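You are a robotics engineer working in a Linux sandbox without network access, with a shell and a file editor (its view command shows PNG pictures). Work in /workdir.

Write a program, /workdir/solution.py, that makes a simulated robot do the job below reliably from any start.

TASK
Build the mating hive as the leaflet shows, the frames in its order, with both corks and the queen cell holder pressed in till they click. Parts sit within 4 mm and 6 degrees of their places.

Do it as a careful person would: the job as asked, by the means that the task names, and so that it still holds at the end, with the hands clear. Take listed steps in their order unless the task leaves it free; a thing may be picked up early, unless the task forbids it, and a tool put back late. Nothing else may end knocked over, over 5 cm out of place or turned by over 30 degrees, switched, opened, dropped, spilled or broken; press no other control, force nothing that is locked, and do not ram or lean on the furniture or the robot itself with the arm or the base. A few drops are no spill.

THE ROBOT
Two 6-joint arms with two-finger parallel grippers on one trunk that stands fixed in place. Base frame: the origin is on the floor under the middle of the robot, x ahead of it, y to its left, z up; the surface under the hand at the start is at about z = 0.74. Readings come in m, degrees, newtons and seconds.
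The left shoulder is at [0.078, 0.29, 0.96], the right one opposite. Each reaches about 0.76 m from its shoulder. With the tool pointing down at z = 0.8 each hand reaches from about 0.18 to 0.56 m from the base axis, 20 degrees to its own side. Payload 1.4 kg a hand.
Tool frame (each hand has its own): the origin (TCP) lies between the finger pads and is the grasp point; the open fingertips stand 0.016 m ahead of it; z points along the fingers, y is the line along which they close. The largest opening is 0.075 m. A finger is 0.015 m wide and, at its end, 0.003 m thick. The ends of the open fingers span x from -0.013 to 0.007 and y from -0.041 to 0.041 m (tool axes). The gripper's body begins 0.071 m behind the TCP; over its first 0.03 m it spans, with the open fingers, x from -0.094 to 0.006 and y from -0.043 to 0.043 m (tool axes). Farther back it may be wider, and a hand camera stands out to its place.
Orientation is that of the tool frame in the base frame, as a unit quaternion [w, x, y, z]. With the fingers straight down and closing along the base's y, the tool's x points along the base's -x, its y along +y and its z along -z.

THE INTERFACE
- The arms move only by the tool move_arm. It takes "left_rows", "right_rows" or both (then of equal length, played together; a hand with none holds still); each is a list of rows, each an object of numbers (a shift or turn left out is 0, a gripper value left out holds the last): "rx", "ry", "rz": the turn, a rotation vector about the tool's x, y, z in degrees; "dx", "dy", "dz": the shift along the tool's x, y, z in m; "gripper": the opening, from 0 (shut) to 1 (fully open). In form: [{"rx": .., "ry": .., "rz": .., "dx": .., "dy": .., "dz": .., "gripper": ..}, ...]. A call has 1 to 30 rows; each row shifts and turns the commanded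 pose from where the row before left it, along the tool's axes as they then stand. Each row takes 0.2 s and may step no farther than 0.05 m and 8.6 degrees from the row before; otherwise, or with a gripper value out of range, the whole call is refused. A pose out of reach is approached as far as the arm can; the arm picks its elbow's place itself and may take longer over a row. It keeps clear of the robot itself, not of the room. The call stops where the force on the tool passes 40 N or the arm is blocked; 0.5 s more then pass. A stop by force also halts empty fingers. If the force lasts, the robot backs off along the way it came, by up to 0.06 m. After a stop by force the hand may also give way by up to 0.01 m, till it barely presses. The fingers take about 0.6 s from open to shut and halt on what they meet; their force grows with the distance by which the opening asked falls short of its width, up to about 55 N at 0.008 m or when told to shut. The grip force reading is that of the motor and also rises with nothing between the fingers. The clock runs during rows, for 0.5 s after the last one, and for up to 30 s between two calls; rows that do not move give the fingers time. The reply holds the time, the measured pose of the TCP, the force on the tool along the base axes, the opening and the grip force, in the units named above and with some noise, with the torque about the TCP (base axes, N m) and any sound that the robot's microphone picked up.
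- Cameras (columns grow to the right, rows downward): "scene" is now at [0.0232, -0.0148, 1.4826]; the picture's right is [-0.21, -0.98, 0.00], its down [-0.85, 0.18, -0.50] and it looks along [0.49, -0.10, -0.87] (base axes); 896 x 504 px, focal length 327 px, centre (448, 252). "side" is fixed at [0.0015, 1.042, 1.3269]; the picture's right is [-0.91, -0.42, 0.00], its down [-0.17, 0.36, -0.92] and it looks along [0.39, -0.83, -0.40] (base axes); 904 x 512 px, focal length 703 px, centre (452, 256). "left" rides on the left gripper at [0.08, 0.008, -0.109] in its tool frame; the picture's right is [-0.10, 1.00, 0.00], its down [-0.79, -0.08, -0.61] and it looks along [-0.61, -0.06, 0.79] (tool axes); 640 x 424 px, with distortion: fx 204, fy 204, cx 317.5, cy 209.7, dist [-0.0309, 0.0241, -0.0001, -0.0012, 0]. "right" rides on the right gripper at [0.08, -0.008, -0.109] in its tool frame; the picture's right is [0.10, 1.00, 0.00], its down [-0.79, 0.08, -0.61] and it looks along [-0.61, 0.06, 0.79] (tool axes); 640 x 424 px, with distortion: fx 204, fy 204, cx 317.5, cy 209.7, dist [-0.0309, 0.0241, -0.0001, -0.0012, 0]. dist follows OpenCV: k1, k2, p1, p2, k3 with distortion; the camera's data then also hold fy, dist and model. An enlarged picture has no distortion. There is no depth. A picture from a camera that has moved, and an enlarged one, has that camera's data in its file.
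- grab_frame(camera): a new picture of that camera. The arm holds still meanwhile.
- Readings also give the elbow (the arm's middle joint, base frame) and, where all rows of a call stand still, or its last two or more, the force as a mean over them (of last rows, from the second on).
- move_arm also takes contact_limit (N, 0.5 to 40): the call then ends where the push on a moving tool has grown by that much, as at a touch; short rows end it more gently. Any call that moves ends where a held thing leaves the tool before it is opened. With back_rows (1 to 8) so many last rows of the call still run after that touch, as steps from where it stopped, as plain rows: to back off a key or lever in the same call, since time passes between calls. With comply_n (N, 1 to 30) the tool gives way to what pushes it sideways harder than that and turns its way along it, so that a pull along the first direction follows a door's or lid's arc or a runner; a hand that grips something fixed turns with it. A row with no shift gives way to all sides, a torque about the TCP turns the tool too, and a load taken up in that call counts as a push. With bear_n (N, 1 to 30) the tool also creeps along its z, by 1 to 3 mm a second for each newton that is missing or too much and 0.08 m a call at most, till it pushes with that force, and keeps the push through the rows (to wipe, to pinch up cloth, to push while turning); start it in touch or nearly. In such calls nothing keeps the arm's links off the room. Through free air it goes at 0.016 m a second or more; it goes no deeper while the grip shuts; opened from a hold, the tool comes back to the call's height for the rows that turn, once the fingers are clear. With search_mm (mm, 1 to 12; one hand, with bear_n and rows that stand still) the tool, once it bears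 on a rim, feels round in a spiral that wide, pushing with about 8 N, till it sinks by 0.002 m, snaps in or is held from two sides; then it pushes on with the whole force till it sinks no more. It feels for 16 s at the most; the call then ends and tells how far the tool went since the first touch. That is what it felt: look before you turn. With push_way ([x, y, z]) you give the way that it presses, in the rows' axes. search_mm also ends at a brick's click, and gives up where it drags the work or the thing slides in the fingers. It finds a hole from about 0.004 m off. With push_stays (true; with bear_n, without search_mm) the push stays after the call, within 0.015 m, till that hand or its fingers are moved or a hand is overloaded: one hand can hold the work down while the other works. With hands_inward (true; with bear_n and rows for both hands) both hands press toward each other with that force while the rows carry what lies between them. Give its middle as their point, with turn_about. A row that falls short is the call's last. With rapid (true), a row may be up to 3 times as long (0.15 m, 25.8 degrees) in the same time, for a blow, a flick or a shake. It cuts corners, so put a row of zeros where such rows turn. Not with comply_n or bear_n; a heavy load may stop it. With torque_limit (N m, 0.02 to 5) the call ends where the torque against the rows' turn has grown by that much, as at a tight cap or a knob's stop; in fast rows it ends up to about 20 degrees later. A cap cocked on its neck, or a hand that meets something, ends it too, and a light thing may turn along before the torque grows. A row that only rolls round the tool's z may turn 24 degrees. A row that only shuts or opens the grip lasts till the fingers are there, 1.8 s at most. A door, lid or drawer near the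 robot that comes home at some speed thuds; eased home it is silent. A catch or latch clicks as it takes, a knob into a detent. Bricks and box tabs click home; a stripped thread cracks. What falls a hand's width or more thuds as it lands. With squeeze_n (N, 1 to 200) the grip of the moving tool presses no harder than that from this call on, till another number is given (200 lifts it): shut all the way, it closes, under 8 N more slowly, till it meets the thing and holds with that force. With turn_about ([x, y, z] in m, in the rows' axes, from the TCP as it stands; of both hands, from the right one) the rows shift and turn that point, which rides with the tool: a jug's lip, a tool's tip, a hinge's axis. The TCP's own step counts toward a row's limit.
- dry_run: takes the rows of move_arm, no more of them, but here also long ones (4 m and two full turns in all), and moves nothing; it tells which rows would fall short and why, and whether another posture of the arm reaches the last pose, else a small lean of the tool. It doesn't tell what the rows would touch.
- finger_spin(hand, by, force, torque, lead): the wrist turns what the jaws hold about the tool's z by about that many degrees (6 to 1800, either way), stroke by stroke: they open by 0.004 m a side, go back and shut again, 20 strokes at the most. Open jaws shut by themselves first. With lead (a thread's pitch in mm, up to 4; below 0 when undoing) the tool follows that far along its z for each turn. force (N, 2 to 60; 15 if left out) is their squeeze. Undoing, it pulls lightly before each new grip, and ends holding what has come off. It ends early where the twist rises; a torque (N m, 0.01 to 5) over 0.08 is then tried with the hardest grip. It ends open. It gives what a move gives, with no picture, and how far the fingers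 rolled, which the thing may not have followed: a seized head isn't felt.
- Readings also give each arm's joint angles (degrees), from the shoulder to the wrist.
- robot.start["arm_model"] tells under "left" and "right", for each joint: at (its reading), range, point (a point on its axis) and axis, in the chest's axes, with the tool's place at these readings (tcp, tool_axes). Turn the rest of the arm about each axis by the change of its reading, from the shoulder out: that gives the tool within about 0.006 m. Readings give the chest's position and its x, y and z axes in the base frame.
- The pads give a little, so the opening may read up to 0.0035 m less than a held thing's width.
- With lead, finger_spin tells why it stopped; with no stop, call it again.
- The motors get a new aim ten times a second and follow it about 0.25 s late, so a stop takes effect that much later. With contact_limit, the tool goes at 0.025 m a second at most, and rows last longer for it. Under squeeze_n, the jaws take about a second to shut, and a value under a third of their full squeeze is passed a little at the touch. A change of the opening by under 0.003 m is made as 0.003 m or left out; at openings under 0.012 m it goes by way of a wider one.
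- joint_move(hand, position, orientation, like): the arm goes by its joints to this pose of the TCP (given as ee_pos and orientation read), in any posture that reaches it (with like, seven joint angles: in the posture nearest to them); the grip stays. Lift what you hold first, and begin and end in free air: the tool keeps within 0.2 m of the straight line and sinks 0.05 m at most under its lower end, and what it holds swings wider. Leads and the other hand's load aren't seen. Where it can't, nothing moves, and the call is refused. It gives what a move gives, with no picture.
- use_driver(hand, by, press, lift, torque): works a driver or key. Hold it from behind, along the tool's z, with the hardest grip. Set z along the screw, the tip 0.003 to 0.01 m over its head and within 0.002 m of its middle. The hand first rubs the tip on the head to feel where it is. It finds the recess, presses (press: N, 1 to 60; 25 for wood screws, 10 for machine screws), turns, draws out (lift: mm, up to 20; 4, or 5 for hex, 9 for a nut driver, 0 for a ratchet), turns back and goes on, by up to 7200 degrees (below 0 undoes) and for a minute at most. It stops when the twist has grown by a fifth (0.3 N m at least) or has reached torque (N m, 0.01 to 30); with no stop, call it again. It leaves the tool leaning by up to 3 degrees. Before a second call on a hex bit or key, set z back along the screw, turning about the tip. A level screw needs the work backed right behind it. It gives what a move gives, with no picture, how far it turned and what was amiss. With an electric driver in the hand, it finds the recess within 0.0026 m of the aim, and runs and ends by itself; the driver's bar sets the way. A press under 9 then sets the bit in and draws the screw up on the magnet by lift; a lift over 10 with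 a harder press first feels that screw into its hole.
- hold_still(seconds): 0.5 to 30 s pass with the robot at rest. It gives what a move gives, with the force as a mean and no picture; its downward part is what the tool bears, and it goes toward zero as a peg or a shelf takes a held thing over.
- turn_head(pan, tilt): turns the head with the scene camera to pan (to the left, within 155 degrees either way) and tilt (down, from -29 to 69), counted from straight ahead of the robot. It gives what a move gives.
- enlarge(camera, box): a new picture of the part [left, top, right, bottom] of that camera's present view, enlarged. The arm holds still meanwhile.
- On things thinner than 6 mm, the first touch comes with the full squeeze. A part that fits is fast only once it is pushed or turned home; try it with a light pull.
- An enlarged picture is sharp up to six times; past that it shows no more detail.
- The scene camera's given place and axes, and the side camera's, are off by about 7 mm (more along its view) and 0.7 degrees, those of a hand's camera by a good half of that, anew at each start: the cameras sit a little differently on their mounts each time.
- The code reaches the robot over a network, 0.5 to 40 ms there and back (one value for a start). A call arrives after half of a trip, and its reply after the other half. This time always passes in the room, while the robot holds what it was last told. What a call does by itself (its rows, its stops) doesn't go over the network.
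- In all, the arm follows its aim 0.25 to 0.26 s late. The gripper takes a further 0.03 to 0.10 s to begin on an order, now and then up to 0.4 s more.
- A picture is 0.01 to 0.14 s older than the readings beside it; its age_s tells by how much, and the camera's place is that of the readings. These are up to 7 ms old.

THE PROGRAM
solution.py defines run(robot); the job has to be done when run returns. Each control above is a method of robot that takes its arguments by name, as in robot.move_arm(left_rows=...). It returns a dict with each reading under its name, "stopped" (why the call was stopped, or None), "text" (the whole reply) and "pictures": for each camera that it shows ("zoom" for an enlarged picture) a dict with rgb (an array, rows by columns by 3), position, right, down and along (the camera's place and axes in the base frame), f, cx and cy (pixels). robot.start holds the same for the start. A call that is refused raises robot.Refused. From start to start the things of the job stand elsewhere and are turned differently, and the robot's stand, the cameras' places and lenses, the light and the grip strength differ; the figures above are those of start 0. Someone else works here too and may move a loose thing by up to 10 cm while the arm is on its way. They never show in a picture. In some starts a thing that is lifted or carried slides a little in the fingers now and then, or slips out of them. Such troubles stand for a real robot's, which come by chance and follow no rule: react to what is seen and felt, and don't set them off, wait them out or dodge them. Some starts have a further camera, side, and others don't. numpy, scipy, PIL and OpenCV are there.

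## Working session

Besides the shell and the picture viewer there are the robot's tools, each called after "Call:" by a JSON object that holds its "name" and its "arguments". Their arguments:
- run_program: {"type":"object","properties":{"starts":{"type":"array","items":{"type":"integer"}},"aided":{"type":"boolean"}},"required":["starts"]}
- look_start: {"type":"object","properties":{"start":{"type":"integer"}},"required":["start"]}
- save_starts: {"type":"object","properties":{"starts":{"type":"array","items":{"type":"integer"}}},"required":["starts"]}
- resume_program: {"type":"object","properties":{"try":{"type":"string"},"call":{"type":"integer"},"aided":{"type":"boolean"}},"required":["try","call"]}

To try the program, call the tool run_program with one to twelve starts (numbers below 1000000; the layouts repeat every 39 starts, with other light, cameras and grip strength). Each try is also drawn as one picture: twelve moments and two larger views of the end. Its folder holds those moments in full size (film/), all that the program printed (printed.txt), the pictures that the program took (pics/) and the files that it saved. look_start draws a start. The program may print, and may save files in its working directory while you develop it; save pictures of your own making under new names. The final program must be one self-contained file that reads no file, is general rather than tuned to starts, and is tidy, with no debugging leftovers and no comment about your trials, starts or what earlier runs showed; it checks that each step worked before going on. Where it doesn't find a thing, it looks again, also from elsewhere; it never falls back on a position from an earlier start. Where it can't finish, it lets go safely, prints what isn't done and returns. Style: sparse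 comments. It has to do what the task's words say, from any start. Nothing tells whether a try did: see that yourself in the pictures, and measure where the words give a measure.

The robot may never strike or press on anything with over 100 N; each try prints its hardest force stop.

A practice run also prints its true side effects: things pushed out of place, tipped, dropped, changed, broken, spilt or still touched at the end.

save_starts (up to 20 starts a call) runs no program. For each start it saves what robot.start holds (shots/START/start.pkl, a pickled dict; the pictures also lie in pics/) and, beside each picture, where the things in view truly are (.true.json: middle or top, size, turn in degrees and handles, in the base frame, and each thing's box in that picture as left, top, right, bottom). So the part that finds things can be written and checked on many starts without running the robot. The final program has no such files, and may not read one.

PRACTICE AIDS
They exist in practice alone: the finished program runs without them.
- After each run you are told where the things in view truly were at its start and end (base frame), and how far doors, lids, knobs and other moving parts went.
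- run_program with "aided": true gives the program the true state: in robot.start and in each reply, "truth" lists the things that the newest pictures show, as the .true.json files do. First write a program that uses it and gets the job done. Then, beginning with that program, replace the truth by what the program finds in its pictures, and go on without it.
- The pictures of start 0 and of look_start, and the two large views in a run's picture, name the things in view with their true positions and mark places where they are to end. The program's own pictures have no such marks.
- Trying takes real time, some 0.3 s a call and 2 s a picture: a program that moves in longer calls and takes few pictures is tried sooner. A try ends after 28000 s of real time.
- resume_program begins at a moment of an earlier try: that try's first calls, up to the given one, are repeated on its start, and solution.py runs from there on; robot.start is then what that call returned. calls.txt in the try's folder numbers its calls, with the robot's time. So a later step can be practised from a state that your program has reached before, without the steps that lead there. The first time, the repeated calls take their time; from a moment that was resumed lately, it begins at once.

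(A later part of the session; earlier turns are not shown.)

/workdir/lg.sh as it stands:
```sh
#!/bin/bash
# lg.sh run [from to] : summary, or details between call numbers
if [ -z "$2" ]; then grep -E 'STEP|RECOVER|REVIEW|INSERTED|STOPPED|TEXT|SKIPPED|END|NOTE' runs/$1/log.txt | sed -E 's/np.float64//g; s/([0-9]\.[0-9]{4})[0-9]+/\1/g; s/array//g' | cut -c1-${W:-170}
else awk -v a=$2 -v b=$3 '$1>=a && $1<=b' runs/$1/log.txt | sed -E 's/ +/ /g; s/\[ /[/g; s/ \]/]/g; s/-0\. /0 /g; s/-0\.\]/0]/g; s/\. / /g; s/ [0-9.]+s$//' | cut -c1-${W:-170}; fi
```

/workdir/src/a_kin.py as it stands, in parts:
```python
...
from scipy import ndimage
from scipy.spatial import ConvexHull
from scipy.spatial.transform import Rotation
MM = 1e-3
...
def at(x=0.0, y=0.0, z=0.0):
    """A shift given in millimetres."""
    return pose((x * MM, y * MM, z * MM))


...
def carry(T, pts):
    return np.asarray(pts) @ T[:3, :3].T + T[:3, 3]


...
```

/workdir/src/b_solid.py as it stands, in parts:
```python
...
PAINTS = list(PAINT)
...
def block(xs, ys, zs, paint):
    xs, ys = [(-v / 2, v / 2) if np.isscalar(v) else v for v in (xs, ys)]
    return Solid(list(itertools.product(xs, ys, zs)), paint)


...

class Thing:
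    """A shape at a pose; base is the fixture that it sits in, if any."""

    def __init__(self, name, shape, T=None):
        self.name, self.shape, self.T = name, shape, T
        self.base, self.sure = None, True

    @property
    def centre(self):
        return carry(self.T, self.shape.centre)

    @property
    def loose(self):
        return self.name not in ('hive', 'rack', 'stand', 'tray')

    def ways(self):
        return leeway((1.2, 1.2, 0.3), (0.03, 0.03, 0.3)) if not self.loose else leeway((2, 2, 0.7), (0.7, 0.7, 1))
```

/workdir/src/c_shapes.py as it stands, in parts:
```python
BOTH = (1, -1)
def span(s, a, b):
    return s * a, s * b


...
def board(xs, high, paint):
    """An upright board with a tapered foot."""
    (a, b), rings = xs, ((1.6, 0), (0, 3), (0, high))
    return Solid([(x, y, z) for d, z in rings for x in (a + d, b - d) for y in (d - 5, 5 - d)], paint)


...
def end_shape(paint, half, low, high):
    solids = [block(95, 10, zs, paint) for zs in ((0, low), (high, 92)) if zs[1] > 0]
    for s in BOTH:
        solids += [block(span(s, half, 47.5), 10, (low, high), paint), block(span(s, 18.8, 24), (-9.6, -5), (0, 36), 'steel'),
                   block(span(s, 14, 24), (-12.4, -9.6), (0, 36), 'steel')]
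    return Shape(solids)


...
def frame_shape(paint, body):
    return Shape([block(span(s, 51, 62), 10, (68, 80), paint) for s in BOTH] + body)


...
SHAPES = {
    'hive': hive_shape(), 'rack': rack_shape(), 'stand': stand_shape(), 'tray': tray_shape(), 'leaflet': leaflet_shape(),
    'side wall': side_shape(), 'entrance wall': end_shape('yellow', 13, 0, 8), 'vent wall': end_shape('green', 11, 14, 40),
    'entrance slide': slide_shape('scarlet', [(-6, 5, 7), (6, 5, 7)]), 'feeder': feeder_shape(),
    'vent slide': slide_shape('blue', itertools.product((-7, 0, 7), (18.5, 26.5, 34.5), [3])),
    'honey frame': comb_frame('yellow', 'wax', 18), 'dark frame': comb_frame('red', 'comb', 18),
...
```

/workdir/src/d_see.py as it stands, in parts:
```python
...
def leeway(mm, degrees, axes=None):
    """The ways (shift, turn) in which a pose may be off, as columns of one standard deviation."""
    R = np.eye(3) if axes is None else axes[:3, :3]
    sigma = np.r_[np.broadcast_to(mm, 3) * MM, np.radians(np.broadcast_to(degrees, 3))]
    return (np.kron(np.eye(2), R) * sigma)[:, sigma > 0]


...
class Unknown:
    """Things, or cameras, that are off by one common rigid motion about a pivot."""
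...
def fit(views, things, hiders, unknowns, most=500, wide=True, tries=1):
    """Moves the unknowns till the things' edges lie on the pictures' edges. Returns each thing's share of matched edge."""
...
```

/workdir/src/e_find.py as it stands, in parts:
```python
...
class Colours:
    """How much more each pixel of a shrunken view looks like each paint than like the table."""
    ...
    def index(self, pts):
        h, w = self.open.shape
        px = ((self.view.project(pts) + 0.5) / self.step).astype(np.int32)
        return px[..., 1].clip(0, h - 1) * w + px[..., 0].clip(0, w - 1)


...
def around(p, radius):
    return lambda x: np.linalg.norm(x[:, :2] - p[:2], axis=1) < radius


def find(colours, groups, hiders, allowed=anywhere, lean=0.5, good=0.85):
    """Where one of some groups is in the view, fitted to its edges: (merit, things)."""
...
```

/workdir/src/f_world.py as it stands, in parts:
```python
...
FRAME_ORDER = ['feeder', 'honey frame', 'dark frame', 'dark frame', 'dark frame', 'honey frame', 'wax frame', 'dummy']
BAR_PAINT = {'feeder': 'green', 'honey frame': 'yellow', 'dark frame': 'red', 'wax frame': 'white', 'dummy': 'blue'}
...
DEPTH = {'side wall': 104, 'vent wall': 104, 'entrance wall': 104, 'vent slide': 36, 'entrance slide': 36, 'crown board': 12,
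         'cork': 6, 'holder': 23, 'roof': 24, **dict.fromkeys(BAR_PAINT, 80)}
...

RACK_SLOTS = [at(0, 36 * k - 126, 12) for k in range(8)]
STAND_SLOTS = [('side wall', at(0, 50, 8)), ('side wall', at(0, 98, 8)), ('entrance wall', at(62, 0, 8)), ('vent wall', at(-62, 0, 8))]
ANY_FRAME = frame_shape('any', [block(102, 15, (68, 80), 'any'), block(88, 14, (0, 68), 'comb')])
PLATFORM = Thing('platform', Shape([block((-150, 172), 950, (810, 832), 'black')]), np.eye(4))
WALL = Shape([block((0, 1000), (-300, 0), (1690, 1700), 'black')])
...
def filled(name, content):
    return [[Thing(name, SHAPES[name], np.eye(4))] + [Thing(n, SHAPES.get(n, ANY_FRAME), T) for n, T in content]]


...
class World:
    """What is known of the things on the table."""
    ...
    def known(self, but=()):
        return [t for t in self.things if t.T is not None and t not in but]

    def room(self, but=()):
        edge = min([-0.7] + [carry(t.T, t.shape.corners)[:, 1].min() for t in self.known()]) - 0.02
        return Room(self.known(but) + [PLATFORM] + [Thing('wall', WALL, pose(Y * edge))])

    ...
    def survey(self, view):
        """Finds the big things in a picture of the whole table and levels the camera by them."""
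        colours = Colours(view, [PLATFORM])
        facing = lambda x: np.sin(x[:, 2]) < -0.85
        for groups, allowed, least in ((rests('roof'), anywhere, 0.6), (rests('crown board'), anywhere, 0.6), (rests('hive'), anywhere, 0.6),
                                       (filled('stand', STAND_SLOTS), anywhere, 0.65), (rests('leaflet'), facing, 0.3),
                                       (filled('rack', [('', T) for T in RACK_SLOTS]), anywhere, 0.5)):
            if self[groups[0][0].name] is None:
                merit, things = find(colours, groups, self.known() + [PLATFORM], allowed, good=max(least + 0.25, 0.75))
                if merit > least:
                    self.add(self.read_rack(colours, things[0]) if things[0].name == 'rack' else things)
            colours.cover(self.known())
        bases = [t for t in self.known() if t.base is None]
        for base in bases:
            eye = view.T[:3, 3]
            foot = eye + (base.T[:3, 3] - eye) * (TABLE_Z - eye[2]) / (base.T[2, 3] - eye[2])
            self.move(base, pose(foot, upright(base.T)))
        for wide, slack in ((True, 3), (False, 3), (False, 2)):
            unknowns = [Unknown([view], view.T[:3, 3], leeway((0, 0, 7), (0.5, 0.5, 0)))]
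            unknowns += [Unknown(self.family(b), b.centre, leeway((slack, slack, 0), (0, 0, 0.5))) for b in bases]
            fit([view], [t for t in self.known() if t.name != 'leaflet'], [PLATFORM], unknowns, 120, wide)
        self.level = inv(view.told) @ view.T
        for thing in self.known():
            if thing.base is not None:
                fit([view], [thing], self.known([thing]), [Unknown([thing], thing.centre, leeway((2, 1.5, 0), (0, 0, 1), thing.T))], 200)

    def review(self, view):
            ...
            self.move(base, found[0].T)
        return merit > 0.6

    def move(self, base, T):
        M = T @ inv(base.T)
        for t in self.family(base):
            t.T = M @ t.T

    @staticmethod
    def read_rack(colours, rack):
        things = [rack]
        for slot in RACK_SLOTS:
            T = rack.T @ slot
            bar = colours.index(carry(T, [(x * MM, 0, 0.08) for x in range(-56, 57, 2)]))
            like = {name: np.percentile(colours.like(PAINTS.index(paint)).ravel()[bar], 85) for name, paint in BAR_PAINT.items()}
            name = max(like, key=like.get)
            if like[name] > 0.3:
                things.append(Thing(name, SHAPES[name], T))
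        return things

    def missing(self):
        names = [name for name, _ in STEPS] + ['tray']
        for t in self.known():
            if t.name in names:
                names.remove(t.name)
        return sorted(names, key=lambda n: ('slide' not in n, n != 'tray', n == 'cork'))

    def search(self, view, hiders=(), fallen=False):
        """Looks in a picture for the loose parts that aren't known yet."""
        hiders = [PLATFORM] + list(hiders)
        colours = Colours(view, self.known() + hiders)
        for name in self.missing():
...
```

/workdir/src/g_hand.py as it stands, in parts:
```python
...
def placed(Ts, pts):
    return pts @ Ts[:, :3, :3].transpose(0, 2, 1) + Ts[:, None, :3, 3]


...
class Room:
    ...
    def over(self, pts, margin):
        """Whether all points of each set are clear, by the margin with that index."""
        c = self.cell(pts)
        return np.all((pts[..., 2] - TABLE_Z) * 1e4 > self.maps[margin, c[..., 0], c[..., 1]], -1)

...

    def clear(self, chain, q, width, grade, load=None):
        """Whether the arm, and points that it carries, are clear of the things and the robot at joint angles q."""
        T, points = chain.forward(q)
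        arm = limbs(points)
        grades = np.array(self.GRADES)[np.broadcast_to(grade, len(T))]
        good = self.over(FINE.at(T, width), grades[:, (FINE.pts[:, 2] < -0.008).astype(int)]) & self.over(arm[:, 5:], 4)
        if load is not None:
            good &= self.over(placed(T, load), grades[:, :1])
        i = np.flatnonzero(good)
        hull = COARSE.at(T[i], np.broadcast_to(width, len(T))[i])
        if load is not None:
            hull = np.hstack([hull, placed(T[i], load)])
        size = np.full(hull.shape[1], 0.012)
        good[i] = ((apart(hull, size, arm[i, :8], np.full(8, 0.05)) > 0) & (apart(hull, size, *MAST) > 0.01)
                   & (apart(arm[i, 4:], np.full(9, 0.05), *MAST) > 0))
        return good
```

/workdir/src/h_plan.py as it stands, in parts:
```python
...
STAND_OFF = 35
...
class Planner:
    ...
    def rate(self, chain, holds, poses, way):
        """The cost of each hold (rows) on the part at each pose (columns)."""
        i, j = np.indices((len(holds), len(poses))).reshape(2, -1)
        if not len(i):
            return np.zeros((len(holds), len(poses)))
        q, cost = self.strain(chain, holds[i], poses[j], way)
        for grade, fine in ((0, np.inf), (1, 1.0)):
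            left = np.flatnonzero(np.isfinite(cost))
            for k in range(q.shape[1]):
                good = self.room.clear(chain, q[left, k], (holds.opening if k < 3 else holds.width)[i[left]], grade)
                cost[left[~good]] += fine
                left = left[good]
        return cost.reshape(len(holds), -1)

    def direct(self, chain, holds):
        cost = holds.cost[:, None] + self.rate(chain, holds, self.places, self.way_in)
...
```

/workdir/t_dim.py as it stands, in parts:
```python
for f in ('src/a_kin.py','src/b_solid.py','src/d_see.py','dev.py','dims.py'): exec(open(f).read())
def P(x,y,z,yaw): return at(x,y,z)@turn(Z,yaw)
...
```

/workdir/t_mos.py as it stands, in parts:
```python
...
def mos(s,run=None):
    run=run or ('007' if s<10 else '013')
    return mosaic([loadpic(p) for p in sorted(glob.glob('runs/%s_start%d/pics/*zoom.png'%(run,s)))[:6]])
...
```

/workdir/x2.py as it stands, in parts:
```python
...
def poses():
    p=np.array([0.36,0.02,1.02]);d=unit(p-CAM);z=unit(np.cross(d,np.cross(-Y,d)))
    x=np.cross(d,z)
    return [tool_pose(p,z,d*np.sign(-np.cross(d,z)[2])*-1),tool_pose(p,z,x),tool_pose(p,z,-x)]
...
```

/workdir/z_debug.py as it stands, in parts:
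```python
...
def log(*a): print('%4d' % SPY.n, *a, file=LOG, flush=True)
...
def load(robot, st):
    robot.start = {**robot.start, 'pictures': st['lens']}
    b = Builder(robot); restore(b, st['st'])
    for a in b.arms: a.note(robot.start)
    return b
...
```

View /workdir/v/m.png

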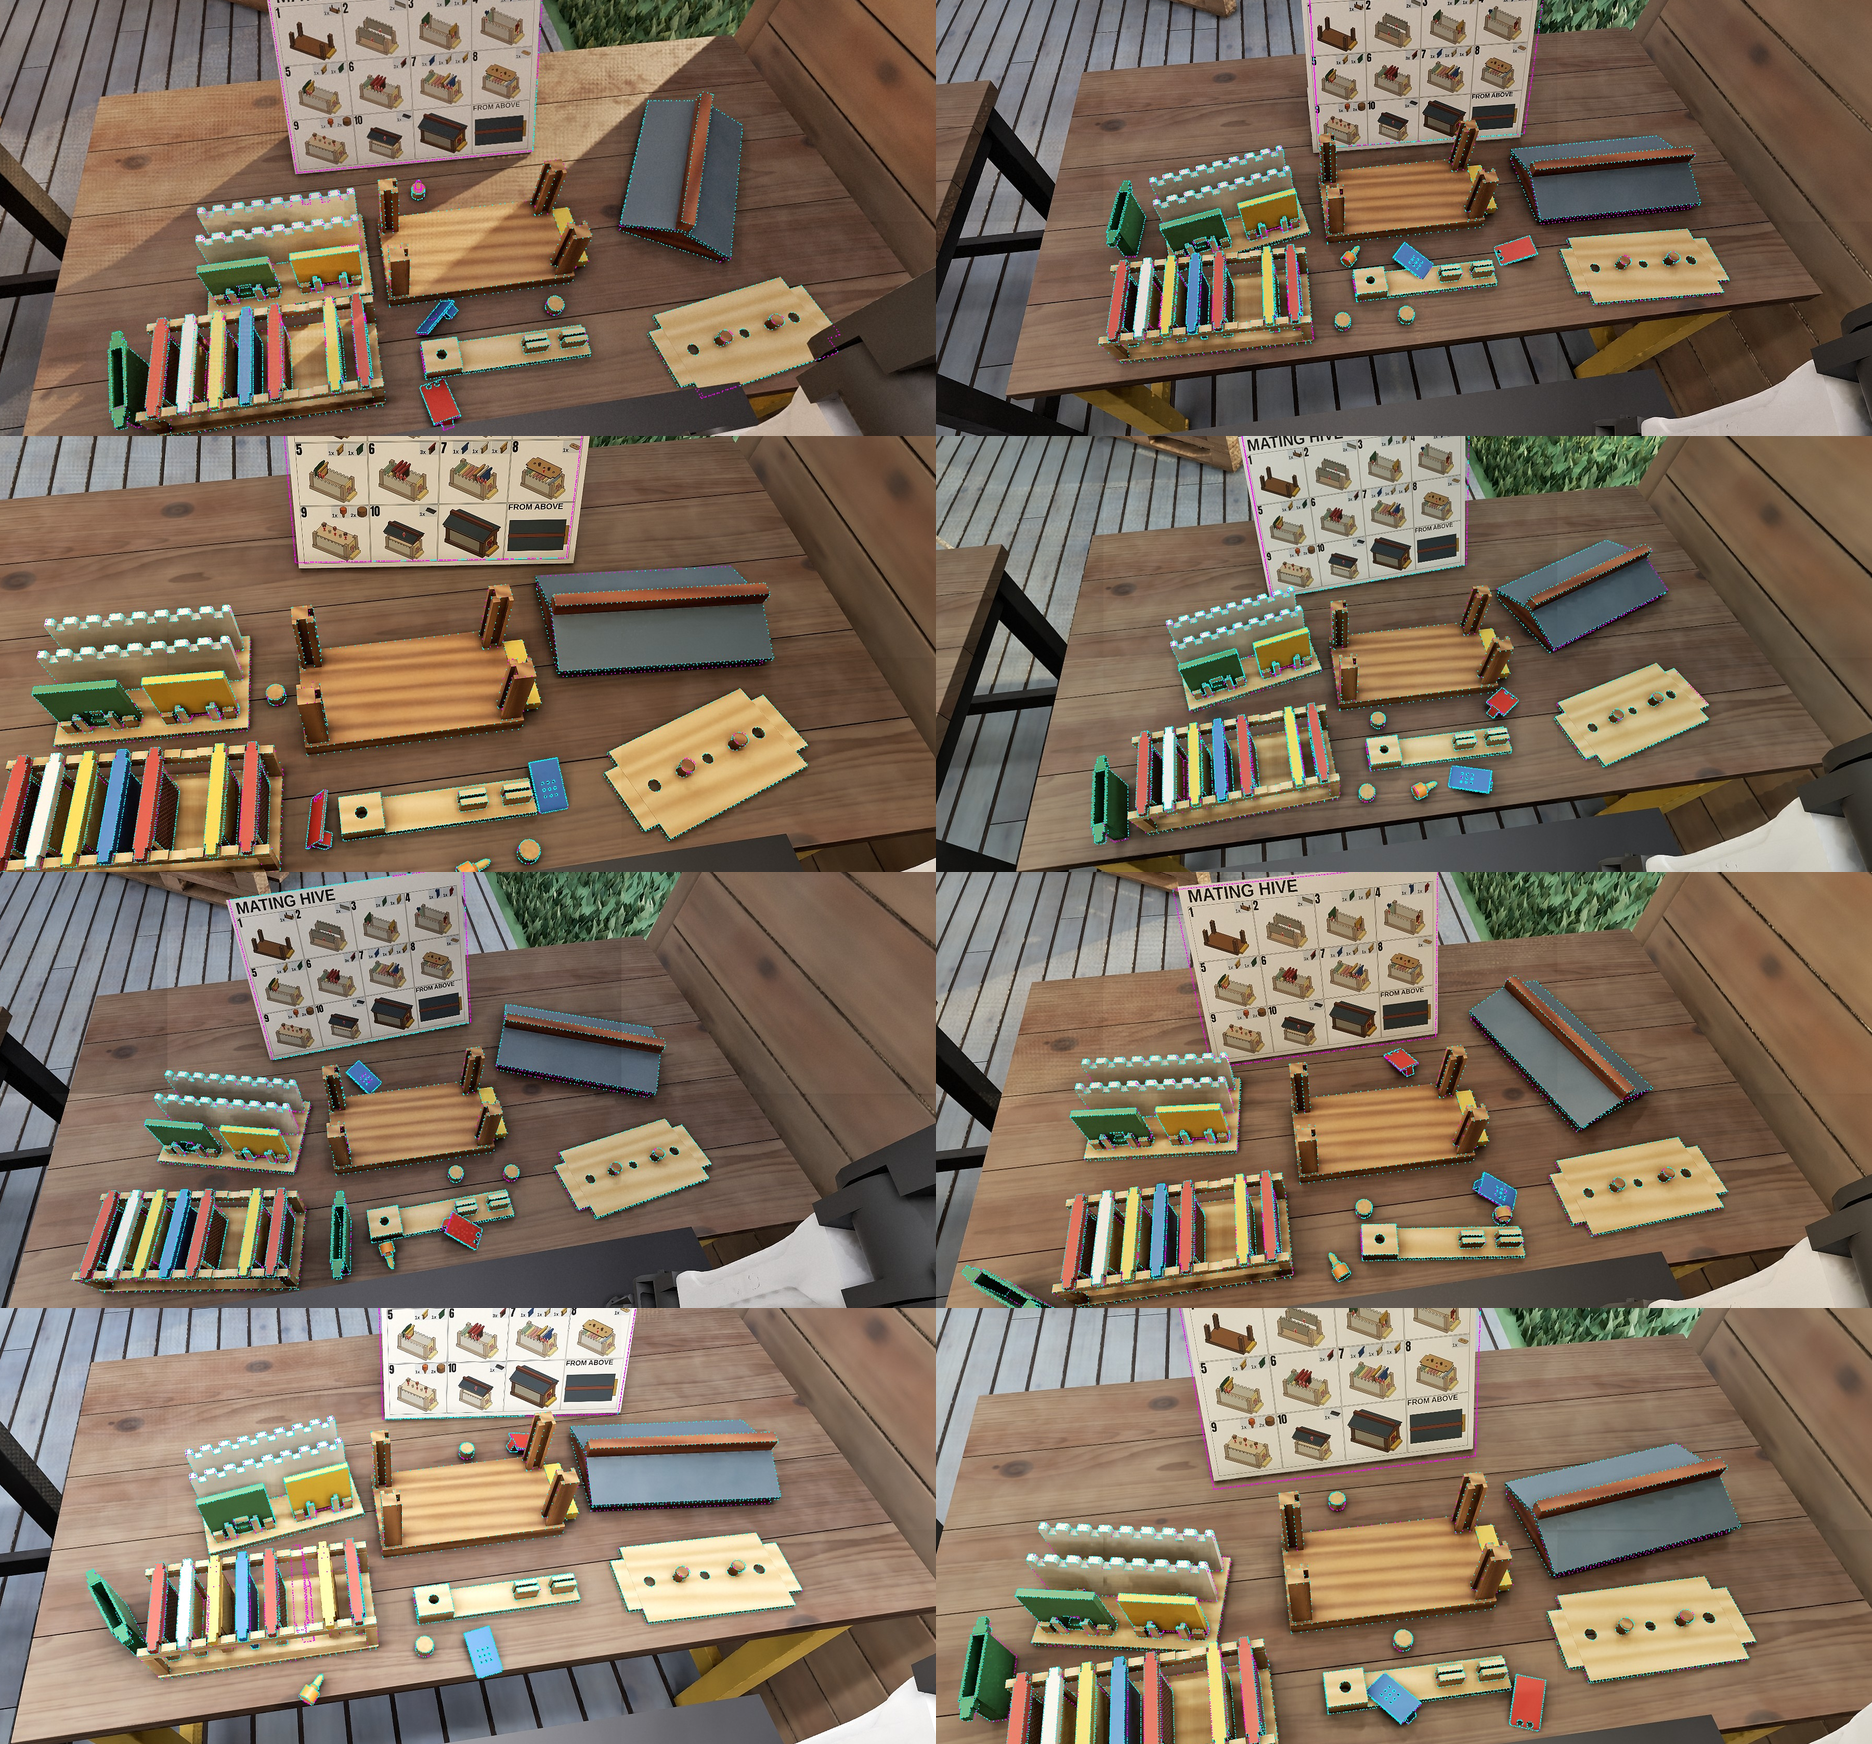

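```bash
cd /workdir && rm -rf src_old && cp -r src src_old && ./lg.sh 012_start8 | head -70; ./lg.sh 012_start8 560 640
```

```text
  33 STEP 0 side wall real 84s clock 77
 105 INSERTED ((0.0040), (1.4832))
 105 STEP 1 side wall real 325s clock 238
 112 RECOVER <run_path>.Snag: the side wall is not where it was ['step', 'try_step', 'bring', 'pick', 'close_on']
 123 REVIEW missing [] [('roof', ([ 508.6, -487.1,  776.4])), ('hive', ([ 441.4, -154.3,  803.5])), ('side wall', ([ 499.8, -143. ,  812.8])), ('tray', ([ 275.6, -150.3, 
 160 INSERTED ((0.0043), (0.2192))
 160 STEP 2 vent wall real 464s clock 341
 259 INSERTED ((0.0027), (0.6205))
 259 STEP 3 entrance wall real 870s clock 563
 331 RECOVER <run_path>.Snag: the entrance wall does not go in ['step', 'try_step', 'bring', 'insert']
 373 INSERTED ((0.0071), (1.7148))
 373 STEP 4 vent slide real 1346s clock 836
 376 RECOVER <run_path>.Snag: the vent slide is not where it was ['step', 'try_step', 'bring', 'pick', 'close_on']
 387 REVIEW missing [] []
 391 RECOVER <run_path>.Snag: the vent slide is not where it was ['step', 'try_step', 'bring', 'pick', 'close_on']
 402 REVIEW missing [] []
 406 RECOVER <run_path>.Snag: the vent slide is not where it was ['step', 'try_step', 'bring', 'pick', 'close_on']
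 417 REVIEW missing [] []
 421 RECOVER <run_path>.Snag: the vent slide is not where it was ['step', 'try_step', 'bring', 'pick', 'close_on']
 432 REVIEW missing [] []
 432 SKIPPED vent slide
 432 STEP 5 entrance slide real 1449s clock 951
 432 RECOVER <run_path>.Snag: no way to handle the entrance slide ['step', 'try_step', 'bring']
 439 REVIEW missing [] []
 439 RECOVER <run_path>.Snag: no way to handle the entrance slide ['step', 'try_step', 'bring']
 446 REVIEW missing [] []
 446 RECOVER <run_path>.Snag: no way to handle the entrance slide ['step', 'try_step', 'bring']
 453 REVIEW missing [] []
 453 RECOVER <run_path>.Snag: no way to handle the entrance slide ['step', 'try_step', 'bring']
 460 REVIEW missing [] []
 460 SKIPPED entrance slide
 460 STEP 6 feeder real 1476s clock 959
 522 INSERTED ((0.0029), (0.2751))
 522 STEP 7 honey frame real 1645s clock 1081
 583 INSERTED ((0.0057), (0.9758))
 583 STEP 8 dark frame real 1849s clock 1199
 642 INSERTED ((0.0058), (1.4234))
 642 STEP 9 dark frame real 2103s clock 1318
 703 INSERTED ((0.0073), (2.0131))
 703 STEP 10 dark frame real 2350s clock 1444
 789 INSERTED ((0.0075), (1.1706))
 789 STEP 11 honey frame real 2608s clock 1642
 880 INSERTED ((0.0064), (1.3291))
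 880 STEP 12 wax frame real 2925s clock 1857
 964 INSERTED ((0.0075), (1.7091))
 964 STEP 13 dummy real 3279s clock 2050
1032 STEP 14 crown board real 3500s clock 2187
1113 INSERTED ((0.0147), (0.2853))
1113 END real 4010s
 560 look r f474 arm[-0.3 -0.1 0.2 0 0 0.] m0.63 | hive 0.22/70 [0 -0.1 0 0 0 0.] | held 0.80/219 [-0.1 0 0 0.1 0.1 0]
 560 above 5.8 [-1.4 -0.9 4.9 -0.2 0.8 -0.1]
 561 above 5.7 [-1 -1.3 5.2 -0.3 0.5 -0.1]
 562 glide r err [0.1 1 7.6 0.3 -0.6 -0.1] F [1.4 0.6 14.9]
 562 above 5.3 [-0.9 -1.4 4.7 -0.3 0.6 -0.1]
 563 look r f476 arm[0.2 -0.2 0.2 0.1 0 0] m0.64 | hive 0.23/70 [-0.1 0.2 0 0 0 0] | held 0.80/217 [-0.1 0 0.1 0 0.3 0]
 563 above 6.0 [-1.7 -1.2 5 -0.4 0.9 -0.1]
 564 above 6.4 [-1.7 -0.1 5.7 0 0.6 -0.1]
 565 glide r err [0.5 0.4 7.9 0.1 -0.7 -0.1] F [-1.1 -0.7 13.3]
 565 above 5.7 [-1.6 -0.7 5 -0.2 0.7 -0.1]
 566 look r f476 arm[0 0.2 0.1 0 -0.1 0.1] m0.63 | hive 0.25/71 [0.1 0 0 0 0 0] | held 0.80/218 [0 0 0 0 0 0]
 566 above 6.0 [-1.6 -0.9 5.1 -0.2 0.8 -0.1]
 567 above 6.5 [-1.7 -1.2 5.5 -0.3 0.8 0]
 568 glide r err [0.3 0.8 7.9 0.4 -1 0] F [2.8 1.4 14.1]
 568 above 6.0 [-1.7 -1.5 5 -0.4 0.9 0]
 569 look r f476 arm[-0.1 -0.3 0.1 0 0.1 0] m0.63 | hive 0.25/71 [-0.2 0 0 0 0 0.] | held 0.81/218 [0 0 0 0 0.1 0.]
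 569 above 6.1 [-1.8 -1.2 5 -0.4 0.9 0]
 570 above 6.3 [-1.9 -0.7 5.5 -0.2 0.7 -0.1]
 571 glide r err [0.6 0.8 7.7 0.2 -0.8 -0.1] F [2.2 0.8 15.8]
 571 above 5.6 [-1.8 -1.2 4.7 -0.3 0.8 -0.1]
 572 look r f476 arm[0 0 0.3 0 0 0] m0.64 | hive 0.25/72 [0.1 0.2 0 0 0 0] | held 0.81/218 [0 0 0 0 0 0.]
 572 above 6.0 [-1.8 -1.1 5.1 -0.3 0.9 0]
 573 above 6.5 [-1.5 -1.1 5.7 -0.2 0.8 0]
 574 glide r err [0.1 1.2 8.1 0.2 -0.9 0.1] F [1.5 1.2 15.7]
 574 above 6.1 [-1.4 -1.5 5.1 -0.2 0.9 0.1]
 575 look r f474 arm[0.3 -0.4 0 0 0 -0.1] m0.63 | hive 0.24/72 [0 0.2 0 0 0 0.] | held 0.81/217 [0 0 0 0.1 -0.1 0.]
 575 above 6.0 [-1.7 -1.1 5.1 -0.3 0.8 0]
 576 above 6.7 [-2 -1 5.8 -0.3 0.8 -0.1]
 577 glide r err [0.6 0.7 8 0.4 -0.9 -0.1] F [1.5 1 14.6]
 577 above 6.1 [-1.9 -1.4 5 -0.4 0.9 -0.1]
 578 look r f474 arm[-0.1 -0.1 0.2 0 0 0.1] m0.64 | hive 0.24/70 [-0.1 0 0 0 0 -0.1] | held 0.81/217 [0 0 0 0.1 -0.2 0.]
 578 above 6.1 [-1.6 -1.4 5.2 -0.5 0.8 0.]
 580 glide r err [-0.2 0.6 1.1 0 -0.3 0.] F [4.2 1.7 5.9]
 581 grip r [17 24.] ->24.2
 582 glide r err [-0.4 1.7 -2.4 0.2 -0.2 0.3] F [4.1 2.7 0.5]
 583 look r f517 arm[-0.4 0.4 -2.4 -0.2 0.2 -0.1] m0.65 | honey frame 0.83/233 [0 -2.7 0.1 -1.1 0.4 -0.2]
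 583 INSERTED (np.float64(0.005782130553928769), np.float64(0.9758813885029368))
 583 STEP 8 dark frame real 1849s clock 1199
 583 PLAN dark frame right place 1.4 [1 0 81.4] y z [-0.3 0 -1.] S [452 -97.9 774.5]
 584 grip r [24.] ->24.2
 585 go r [66 30 88 51 104 59.] qerr [0.1 0.3 0 -0.2 -0.1 -0.3]
 586 look r f517 arm[-0.8 -1.2 -4.6 -0.6 0.3 -0.2] m0.70 | dark frame 0.87/239 [-0.8 0.6 1.7 0.4 -0.3 -0.1]
 587 glide r err [1.7 0.7 1.1 0.6 -0.4 -0.3] F [-0.6 -2.4 -0.6]
 588 look r f498 arm[0.3 -0.1 0.5 0 -0.1 0] m0.76 | dark frame 0.89/202 [-2.1 0.4 0.1 0.1 1 0.1]
 589 glide r err [0.5 -1.5 1.5 -0.3 -0.5 -0.3] F [-2.3 -0.9 1.]
 590 look r f469 arm[-0.9 0.5 -0.1 0 -0.1 0.1] m0.76 | dark frame 0.86/200 [-0.1 0.1 -0.2 0.1 0.2 0.1]
 591 grip r [17 12 0 0.] ->13.9
 592 glide r err [0.6 0.7 -1 -0.1 0 0.1] F [0.3 0 -2.3]
 593 look r f471 arm[0.4 -0.8 -1.2 -0.2 0.1 -0.3] m0.75 | held 0.93/272 [0.3 0.2 -0.3 0.8 1.3 0]
 593 PLAN dark frame right place 0.1 [2.1 -0.1 83.1] y z [-0.2 0 -1.] S [453.4 -98.8 774.1]
 594 go r [29 32 66 65 99 24.] qerr [0.1 -0.1 0.4 0.3 0.1 0.2]
 595 look r f406 arm[0.5 0.4 2.4 -0.2 -0.6 0.1] m0.66 | hive 0.50/95 [-0.4 0.7 0 0 0 0.] | held 0.85/275 [0 0.1 0 0 -0.1 -0.1]
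 596 glide r err [0.5 -0.3 2.4 0 -0.5 0] F [0.5 1.1 -0.2]
 597 glide r err [2.7 0.6 1.8 0.4 -0.3 0.3] F [0 0.2 -0.6]
 598 look r f451 arm[0.9 -0.3 0.2 -0.2 -0.1 0] m0.64 | hive 0.30/56 [0 -0.1 0 0 0 0.1] | held 0.84/240 [-0.2 0 1 0.1 0 0]
 599 glide r err [-0.2 -0.1 0 -0.3 0.1 -0.3] F [1 1.1 -0.3]
 600 look r f463 arm[0 0.1 0.1 -0.1 0.1 0.] m0.61 | hive 0.23/48 [-0.3 -0.1 0 0 0 -0.2] | held 0.76/232 [0 0.1 0.2 0 0.2 -0.1]
 602 look r f474 arm[0 -0.2 0.2 0 0.1 -0.1] m0.60 | hive 0.26/33 [-0.1 0.2 0 0 0 0.1] | held 0.75/218 [-0.1 0 -0.1 0.2 -0.3 0.]
 602 above 8.6 [0.6 -1.6 8.4 -0.5 -0.2 -0.2]
 603 glide r err [-1.2 -0.1 6 0.6 0 -0.3] F [2 1 10.9]
 603 above 3.1 [1.3 -0.8 3 -0.6 -0.1 -0.3]
 604 look r f484 arm[0.4 0.5 1.5 0 -0.2 0.1] m0.59 | hive 0.34/23 [0.2 -0.1 0 0 0 -0.1] | held 0.68/211 [0.1 0 0.2 -0.1 0.5 -0.1]
 604 above 5.5 [0 -1.3 4.7 -0.6 0.6 -0.2]
 605 above 4.6 [0.6 -1.3 4.5 -0.3 0.1 0]
 606 glide r err [-1 1.6 7.3 0.4 -0.1 0.1] F [1.9 1.4 12.9]
 606 above 4.4 [1 -2.2 4.3 -0.4 0 0.1]
 607 look r f482 arm[0.5 -0.6 0.3 0 -0.1 -0.1] m0.58 | hive 0.33/26 [0.2 0.4 0 0 0 0.2] | held 0.68/220 [-0.1 0 0.3 -0.1 0.6 0]
 607 above 5.7 [-0.4 -1 4.8 -0.2 0.8 -0.3]
 608 above 5.5 [0.3 -1.4 5.1 -0.1 0.3 -0.1]
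 609 glide r err [-0.7 1.1 7.6 0.1 -0.4 -0.1] F [1.8 0.6 15.4]
 609 above 5.1 [0.1 -1.3 4.6 -0.1 0.4 -0.1]
 610 look r f482 arm[0.2 -0.2 0.1 0 0 0] m0.58 | hive 0.20/24 [-0.1 0.1 0 0 0 0.] | held 0.67/221 [-0.1 0 0.2 -0.1 0.5 0]
 610 above 5.9 [-0.8 -0.9 4.9 0 0.9 -0.2]
 611 above 5.3 [-0.5 -0.1 5 0.1 0.2 -0.2]
 612 glide r err [-0.3 1.1 7.3 0 -0.4 0] F [1.7 1.9 14.5]
 612 above 4.8 [-0.4 -1.1 4.4 0 0.4 -0.1]
 613 look r f479 arm[-0.1 -0.2 0.4 -0.1 0 0.] m0.58 | hive 0.19/29 [-0.1 -0.1 0 0 0 0] | held 0.66/223 [0 0 0.4 -0.1 0.9 -0.1]
 613 above 6.6 [-1.6 -0.8 5.2 0.1 1.3 -0.1]
 614 above 6.3 [-0.4 -1 5.9 -0.2 0.3 -0.1]
 615 glide r err [-0.1 0.9 7.8 0.4 -0.4 0.] F [2 0.4 15.]
 615 above 5.3 [-0.6 -1.4 4.8 -0.4 0.4 0.]
 616 look r f479 arm[0.2 -0.1 0.2 -0.1 -0.1 0] m0.58 | hive 0.21/27 [0.2 -0.1 0 0 0 0.1] | held 0.69/223 [-0.2 0 0.2 0 0.8 0.]
 616 above 6.7 [-1.8 -1.2 5.2 -0.2 1.3 -0.1]
 617 above 6.4 [-0.8 -1.1 6 -0.2 0.4 -0.1]
 618 glide r err [-0.1 0.5 8.1 0.3 -0.5 -0.1] F [2.9 0.9 14.6]
 618 above 5.6 [-0.6 -1 5.1 -0.3 0.5 -0.1]
 619 look r f479 arm[0.3 0.4 0 0 -0.1 0.] m0.58 | hive 0.27/27 [0 0.1 0 0 0 0] | held 0.68/224 [-0.2 0 0.1 0 0.6 0]
 619 above 6.5 [-1.7 -1.4 5.2 -0.3 1.2 0]
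 620 above 6.1 [-1.2 -0.8 5.4 -0.1 0.6 -0.1]
 621 glide r err [0 0.9 7.6 0.2 -0.6 -0.1] F [1.7 1.7 14.7]
 621 above 5.3 [-1 -1.2 4.7 -0.2 0.6 -0.1]
 622 look r f482 arm[0 0 0.4 -0.1 0 0.] m0.59 | hive 0.21/26 [0 -0.1 0 0 0 0] | held 0.71/227 [-0.1 0 0.1 0 0.5 0.]
 622 above 6.4 [-1.7 -1.1 5.2 -0.1 1.1 0]
 623 above 6.1 [-1.1 -1.3 5.6 -0.3 0.4 -0.1]
 624 glide r err [0.3 0.8 8 0.3 -0.5 -0.1] F [2.2 1.3 15.9]
 624 above 5.7 [-1.2 -1.3 5.1 -0.4 0.5 -0.1]
 625 look r f482 arm[-0.2 0.3 0 0.1 0.1 0.] m0.59 | hive 0.28/25 [0 0.1 0 0 0 0.] | held 0.68/226 [-0.2 0 0.1 -0.1 0.7 0.1]
 625 above 6.4 [-1.7 -1.5 5.2 -0.3 1.1 -0.1]
 626 above 5.9 [-0.4 -1.5 5.8 -0.1 0.1 -0.1]
 627 glide r err [0.1 1.2 7.6 0.2 -0.2 -0.1] F [3.4 0.3 16.2]
 627 above 4.9 [-0.4 -1.5 4.6 -0.2 0.2 -0.1]
 628 look r f487 arm[0.2 -0.1 0.4 0 -0.1 0.] m0.60 | hive 0.12/24 [0 0.1 0 0 0 0] | held 0.71/221 [-0.2 0 0 0 0.6 0.]
 628 above 6.1 [-1.5 -1.2 5.1 -0.1 0.9 0]
 629 above 6.0 [-0.7 -1.6 5.8 -0.5 0.2 0]
 630 glide r err [-0.3 1.9 8.1 0.3 -0.2 0.2] F [3.4 -0.2 16.]
 630 above 5.3 [0 -2.5 5.1 -0.3 0.2 0.2]
 631 look r f490 arm[0.5 -0.8 0 0 0 -0.2] m0.60 | hive 0.06/24 [-0.1 0.2 0 0 0 0.1] | held 0.70/217 [-0.2 0 0.1 -0.1 0.8 0.]
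 631 above 6.3 [-1.7 -1.4 5.2 -0.3 1 -0.1]
 632 above 5.8 [-0.5 -1.2 5.6 0 0.1 -0.1]
 633 glide r err [0.3 0.9 7.9 0.2 -0.4 -0.2] F [2.1 1.2 16.]
 633 above 5.4 [-0.8 -1.1 5 -0.2 0.4 -0.2]
 634 look r f487 arm[-0.2 0.1 0.3 -0.1 0 0.1] m0.60 | hive 0.08/24 [-0.2 -0.2 0 0 0 0] | held 0.70/220 [-0.1 0 0 0 0.5 0]
 634 above 6.2 [-1.6 -1.1 5.3 0 0.9 -0.1]
 635 above 6.2 [-1.2 -0.8 5.9 -0.1 0.3 -0.1]
 636 glide r err [0.4 1.2 8.1 0.2 -0.4 0.] F [1.4 0.4 17.8]
 636 above 5.6 [-1 -1.6 5.1 -0.2 0.4 0.]
 637 look r f490 arm[-0.2 -0.3 0.5 -0.1 0.1 -0.1] m0.63 | hive 0.35/25 [0.2 -0.2 0 0 0 -0.1] | held 0.72/229 [-0.1 0 0 0 0.5 0]
 637 above 6.6 [-1.2 -1.3 5.6 -0.1 0.9 0.1]
 639 glide r err [0.3 0.9 1.4 0 0 0.1] F [-5.8 -3.7 1.7]
 640 grip r [17 24.] ->23.8
```

```bash
cd /workdir && python3 - <<'EOF'
import re
def sub(f,a,b,n=1):
    s=open(f).read(); assert s.count(a)>=1,(f,a); open(f,'w').write(s.replace(a,b) if n==0 else s.replace(a,b,n))
sub('src/c_shapes.py',"""    solids = [block(95, 10, zs, paint) for zs in ((0, low), (high, 92)) if zs[1] > 0]
    for s in BOTH:
        solids += [block(span(s, half, 47.5), 10, (low, high), paint), block(span(s, 18.8, 24), (-9.6, -5), (0, 36), 'steel'),
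                   block(span(s, 14, 24), (-12.4, -9.6), (0, 36), 'steel')]""",
"""    solids = [block(95, 10, (high, 92), paint)] + ([board((-47.5, 47.5), low, paint)] if low else [])
    for s in BOTH:
        xs = sorted(span(s, half, 47.5))
        solids += [block(xs, 10, (low, high), paint) if low else board(xs, high, paint),
                   block(span(s, 18.8, 24), (-9.6, -5), (0, 36), 'steel'), block(span(s, 14, 24), (-12.4, -9.6), (0, 36), 'steel')]""")
sub('src/f_world.py',"""        for thing in self.known():
            if thing.base is not None:
                fit([view], [thing], self.known([thing]), [Unknown([thing], thing.centre, leeway((2, 1.5, 0), (0, 0, 1), thing.T))], 200)
""","")
s=open('src/f_world.py').read()
a=s.index('    @staticmethod\n    def read_rack'); b=s.index('    def missing')
s=s[:a]+'''    @staticmethod
    def read_rack(colours, rack):
        """Tells the frames in the rack by the paint of their top bars, and which slots are empty."""
        like = np.zeros((len(RACK_SLOTS), len(FRAME_ORDER)))
        for k, slot in enumerate(RACK_SLOTS):
            bar = colours.index(carry(rack.T @ slot, [(x * MM, 0, 0.08) for x in range(-48, 49, 2)]))
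            like[k] = [np.percentile(colours.like(PAINTS.index(BAR_PAINT[name])).ravel()[bar], 70) for name in FRAME_ORDER]
        things = [rack]
        for k, n in zip(*linear_sum_assignment(-np.log(like + 0.003))):
            frame = Thing(FRAME_ORDER[n], SHAPES[FRAME_ORDER[n]], rack.T @ RACK_SLOTS[k])
            bar = Thing('bar', TOP_BAR[frame.name], frame.T)
            if merit_of(fit([colours.view], [bar], [rack], [Unknown([bar], bar.centre, leeway((1.5, 1.5, 0), (0, 0, 1)))], 200)) > 0.45:
                things.append(frame)
        return things

'''+s[b:]
s=s.replace("PLATFORM = Thing(","TOP_BAR = {name: frame_shape(paint, [block(102, 20 if name == 'feeder' else 15, (68, 80), paint)]) for name, paint in BAR_PAINT.items()}\nPLATFORM = Thing(")
open('src/f_world.py','w').write(s)
sub('src/a_kin.py',"from scipy.spatial import ConvexHull","from scipy.optimize import linear_sum_assignment\nfrom scipy.spatial import ConvexHull")
EOF
cat > t_rack.py <<'EOF'
exec(open('t_col.py').read().split('\nif __name__')[0])
_m=merit_of
for s in map(int,sys.argv[1:]):
    v=mos(s);W=pickle.load(open('ws/%d.pkl'%s,'rb'))
    col=Colours(v,[PLATFORM]);m,th=find(col,filled('rack',[('',T) for T in RACK_SLOTS]),[PLATFORM],around(next(T for n,T,*_ in W if n=='rack')[:3,3],0.05),good=0.75)
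    out=[]
    def merit_of(sh):
        r=_m(sh)
        if sys._getframe(1).f_code.co_name=='read_rack': out.append(round(r,2))
        return r
    t=World.read_rack(col,th[0]);merit_of=_m
    print(s,'%.2f'%m,[x.name[:3] for x in t[1:]],np.array(out),flush=True)
EOF
export OMP_NUM_THREADS=1 OPENBLAS_NUM_THREADS=1; python3 t_rack.py 0 1 2 3 4 5 6 7 8 9 > v/p1.txt 2>&1 & python3 t_rack.py 10 11 12 13 14 15 16 17 18 19 > v/p2.txt 2>&1; wait; cat v/p1.txt v/p2.txt
```

```text
0 0.85 ['dar', 'wax', 'hon', 'dum', 'dar', 'fee', 'hon', 'dar'] [0.75 0.76 0.75 0.74 0.71 0.55 0.72 0.67]
1 0.77 ['dar', 'wax', 'hon', 'dum', 'hon', 'dar'] [0.75 0.63 0.48 0.64 0.45 0.03 0.5  0.48]
2 0.87 ['dar', 'wax', 'hon', 'dum', 'dar', 'fee', 'hon', 'dar'] [0.72 0.74 0.71 0.69 0.65 0.58 0.57 0.66]
3 0.88 ['dar', 'wax', 'hon', 'dum', 'dar', 'fee', 'hon', 'dar'] [0.74 0.74 0.74 0.69 0.67 0.54 0.6  0.57]
4 0.77 ['dar', 'hon', 'fee', 'dar', 'dum', 'hon', 'wax', 'dar'] [0.58 0.54 0.69 0.6  0.63 0.57 0.71 0.78]
5 0.81 ['dar', 'wax', 'hon', 'dum', 'dar', 'hon', 'dar'] [0.73 0.74 0.61 0.69 0.62 0.03 0.52 0.63]
6 0.82 ['dar', 'wax', 'hon', 'dum', 'dar', 'fee', 'hon', 'dar'] [0.82 0.76 0.66 0.72 0.69 0.78 0.6  0.64]
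7 0.88 ['dar', 'wax', 'hon', 'dum', 'dar', 'fee', 'hon', 'dar'] [0.78 0.73 0.7  0.67 0.67 0.58 0.6  0.56]
8 0.80 ['dar', 'wax', 'hon', 'dum', 'dar', 'hon', 'dar'] [0.82 0.74 0.75 0.65 0.62 0.07 0.75 0.56]
9 0.84 ['dar', 'wax', 'hon', 'dum', 'dar', 'fee', 'hon', 'dar'] [0.8  0.76 0.7  0.71 0.63 0.61 0.55 0.6 ]
10 0.82 ['dar', 'wax', 'hon', 'dum', 'dar', 'hon', 'dar'] [0.82 0.74 0.71 0.67 0.66 0.04 0.58 0.59]
11 0.86 ['dar', 'wax', 'hon', 'dum', 'dar', 'hon', 'dar'] [0.79 0.73 0.76 0.7  0.66 0.06 0.81 0.65]
12 0.82 ['dar', 'wax', 'hon', 'dum', 'dar', 'hon', 'dar'] [0.75 0.74 0.72 0.66 0.65 0.05 0.6  0.62]
13 0.87 ['dar', 'wax', 'hon', 'dum', 'dar', 'fee', 'hon', 'dar'] [0.81 0.74 0.64 0.64 0.63 0.57 0.54 0.54]
14 0.77 ['dar', 'wax', 'hon', 'dum', 'dar', 'hon', 'dar'] [0.77 0.73 0.68 0.7  0.66 0.03 0.58 0.59]
15 0.90 ['dar', 'hon', 'dar', 'dum', 'hon', 'wax', 'dar'] [0.66 0.71 0.05 0.69 0.66 0.72 0.73 0.82]
16 0.87 ['dar', 'wax', 'hon', 'dum', 'dar', 'hon', 'dar'] [0.83 0.73 0.6  0.63 0.64 0.03 0.59 0.51]
17 0.79 ['dar', 'wax', 'hon', 'dum', 'dar', 'dar'] [0.75 0.74 0.66 0.73 0.7  0.03 0.44 0.54]
18 0.79 ['dar', 'wax', 'hon', 'dum', 'dar', 'hon'] [0.79 0.73 0.66 0.65 0.61 0.05 0.53 0.42]
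19 0.77 ['dar', 'wax', 'hon', 'dum', 'dar', 'hon', 'dar'] [0.74 0.74 0.74 0.71 0.65 0.02 0.51 0.62]
```

```bash
cd /workdir && cat > ed.py <<'EOF'
def sub(f,a,b):
    f=f if '.' in f else next(x for x in __import__('glob').glob('src/%s_*.py'%f))
    s=open(f).read(); assert s.count(a)==1,(f,s.count(a),a); open(f,'w').write(s.replace(a,b))
def between(f,a,b,new):
    f=f if '.' in f else next(x for x in __import__('glob').glob('src/%s_*.py'%f))
    s=open(f).read(); i=s.index(a); j=s.index(b,i+1) if b else len(s); open(f,'w').write(s[:i]+new+s[j:])
EOF
python3 - <<'EOF'
from ed import *
sub('f',"200)) > 0.45:\n                things.append(frame)","200)) > 0.25:\n                things.append(frame)")
between('b',"class Thing:",None,'''class Thing:
    """A shape at a pose; base is the fixture that it sits in, if any, and home tells that it is at its place in the hive."""

    def __init__(self, name, shape, T=None):
        self.name, self.shape, self.T = name, shape, T
        self.base, self.sure, self.home = None, True, False

    @property
    def centre(self):
        return carry(self.T, self.shape.centre)

    @property
    def corners(self):
        return carry(self.T, self.shape.corners)

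    def off(self, T):
        """How far each corner is from where it would be at pose T (mm)."""
        return (self.corners - carry(T, self.shape.corners)) / MM
''')
sub('f','''RACK_SLOTS = [''','''def slack(thing):
    """The ways in which a thing may be off from where it is thought to be."""
    if thing.base is not None:
        play = {'stand': ((2.5, 0.6, 0.1), (1.2, 0.1, 0.4)), 'rack': ((1.5, 2, 0.2), (1.5, 0.1, 1))}
        return leeway(*play.get(thing.base.name, ((0.6, 0.6, 0.2 if thing.home else 2), (0.4, 0.4, 0.3))), thing.T)
    if thing.name not in DEPTH:
        return leeway((2.5, 2.5, 0.2), (0.03, 0.03, 0.7))
    level = thing.T[2, 2] > 0.999 and thing.sure
    return leeway((3, 3, 0.3), (0.2, 0.2, 1.5)) if level else leeway((3, 3, 1.5), (4, 4, 4))


RACK_SLOTS = [''')
sub('g','''    def clear(self''','''    def shows(self, Ts, spots):
        """Whether the hand's camera, with the tool at Ts, has a free line of sight to the spots."""
        eyes = placed(Ts, np.array([[0.08, 0, -0.109]]))
        return self.over(eyes + np.linspace(0, 0.92, 24)[:, None] * (spots[:, None] + 3 * MM * Z - eyes), 0)

    def clear(self''')
sub('h','''                left = left[good]
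        return''','''                left = left[good]
        T = poses[j[left]] @ holds.G[i[left]]
        cost[left] -= 2.0 * self.room.shows(T @ at(0, 0, -STAND_OFF), T[:, :3, 3]) - 2.0
        return''')
EOF
grep -n "loose\|\.ways()" src/*.py z_debug.py
```

```text
src/f_world.py:196:        """Looks in a picture for the loose parts that aren't known yet."""
src/j_job.py:51:        unknowns = [eye] + [Unknown(world.family(b), b.centre, b.ways()) for b in near if b.base is None and b is not target]
src/j_job.py:58:            ways = leeway(*slack) if target.loose else leeway((slack[0], slack[0], 0), (0, 0, slack[1]))
```

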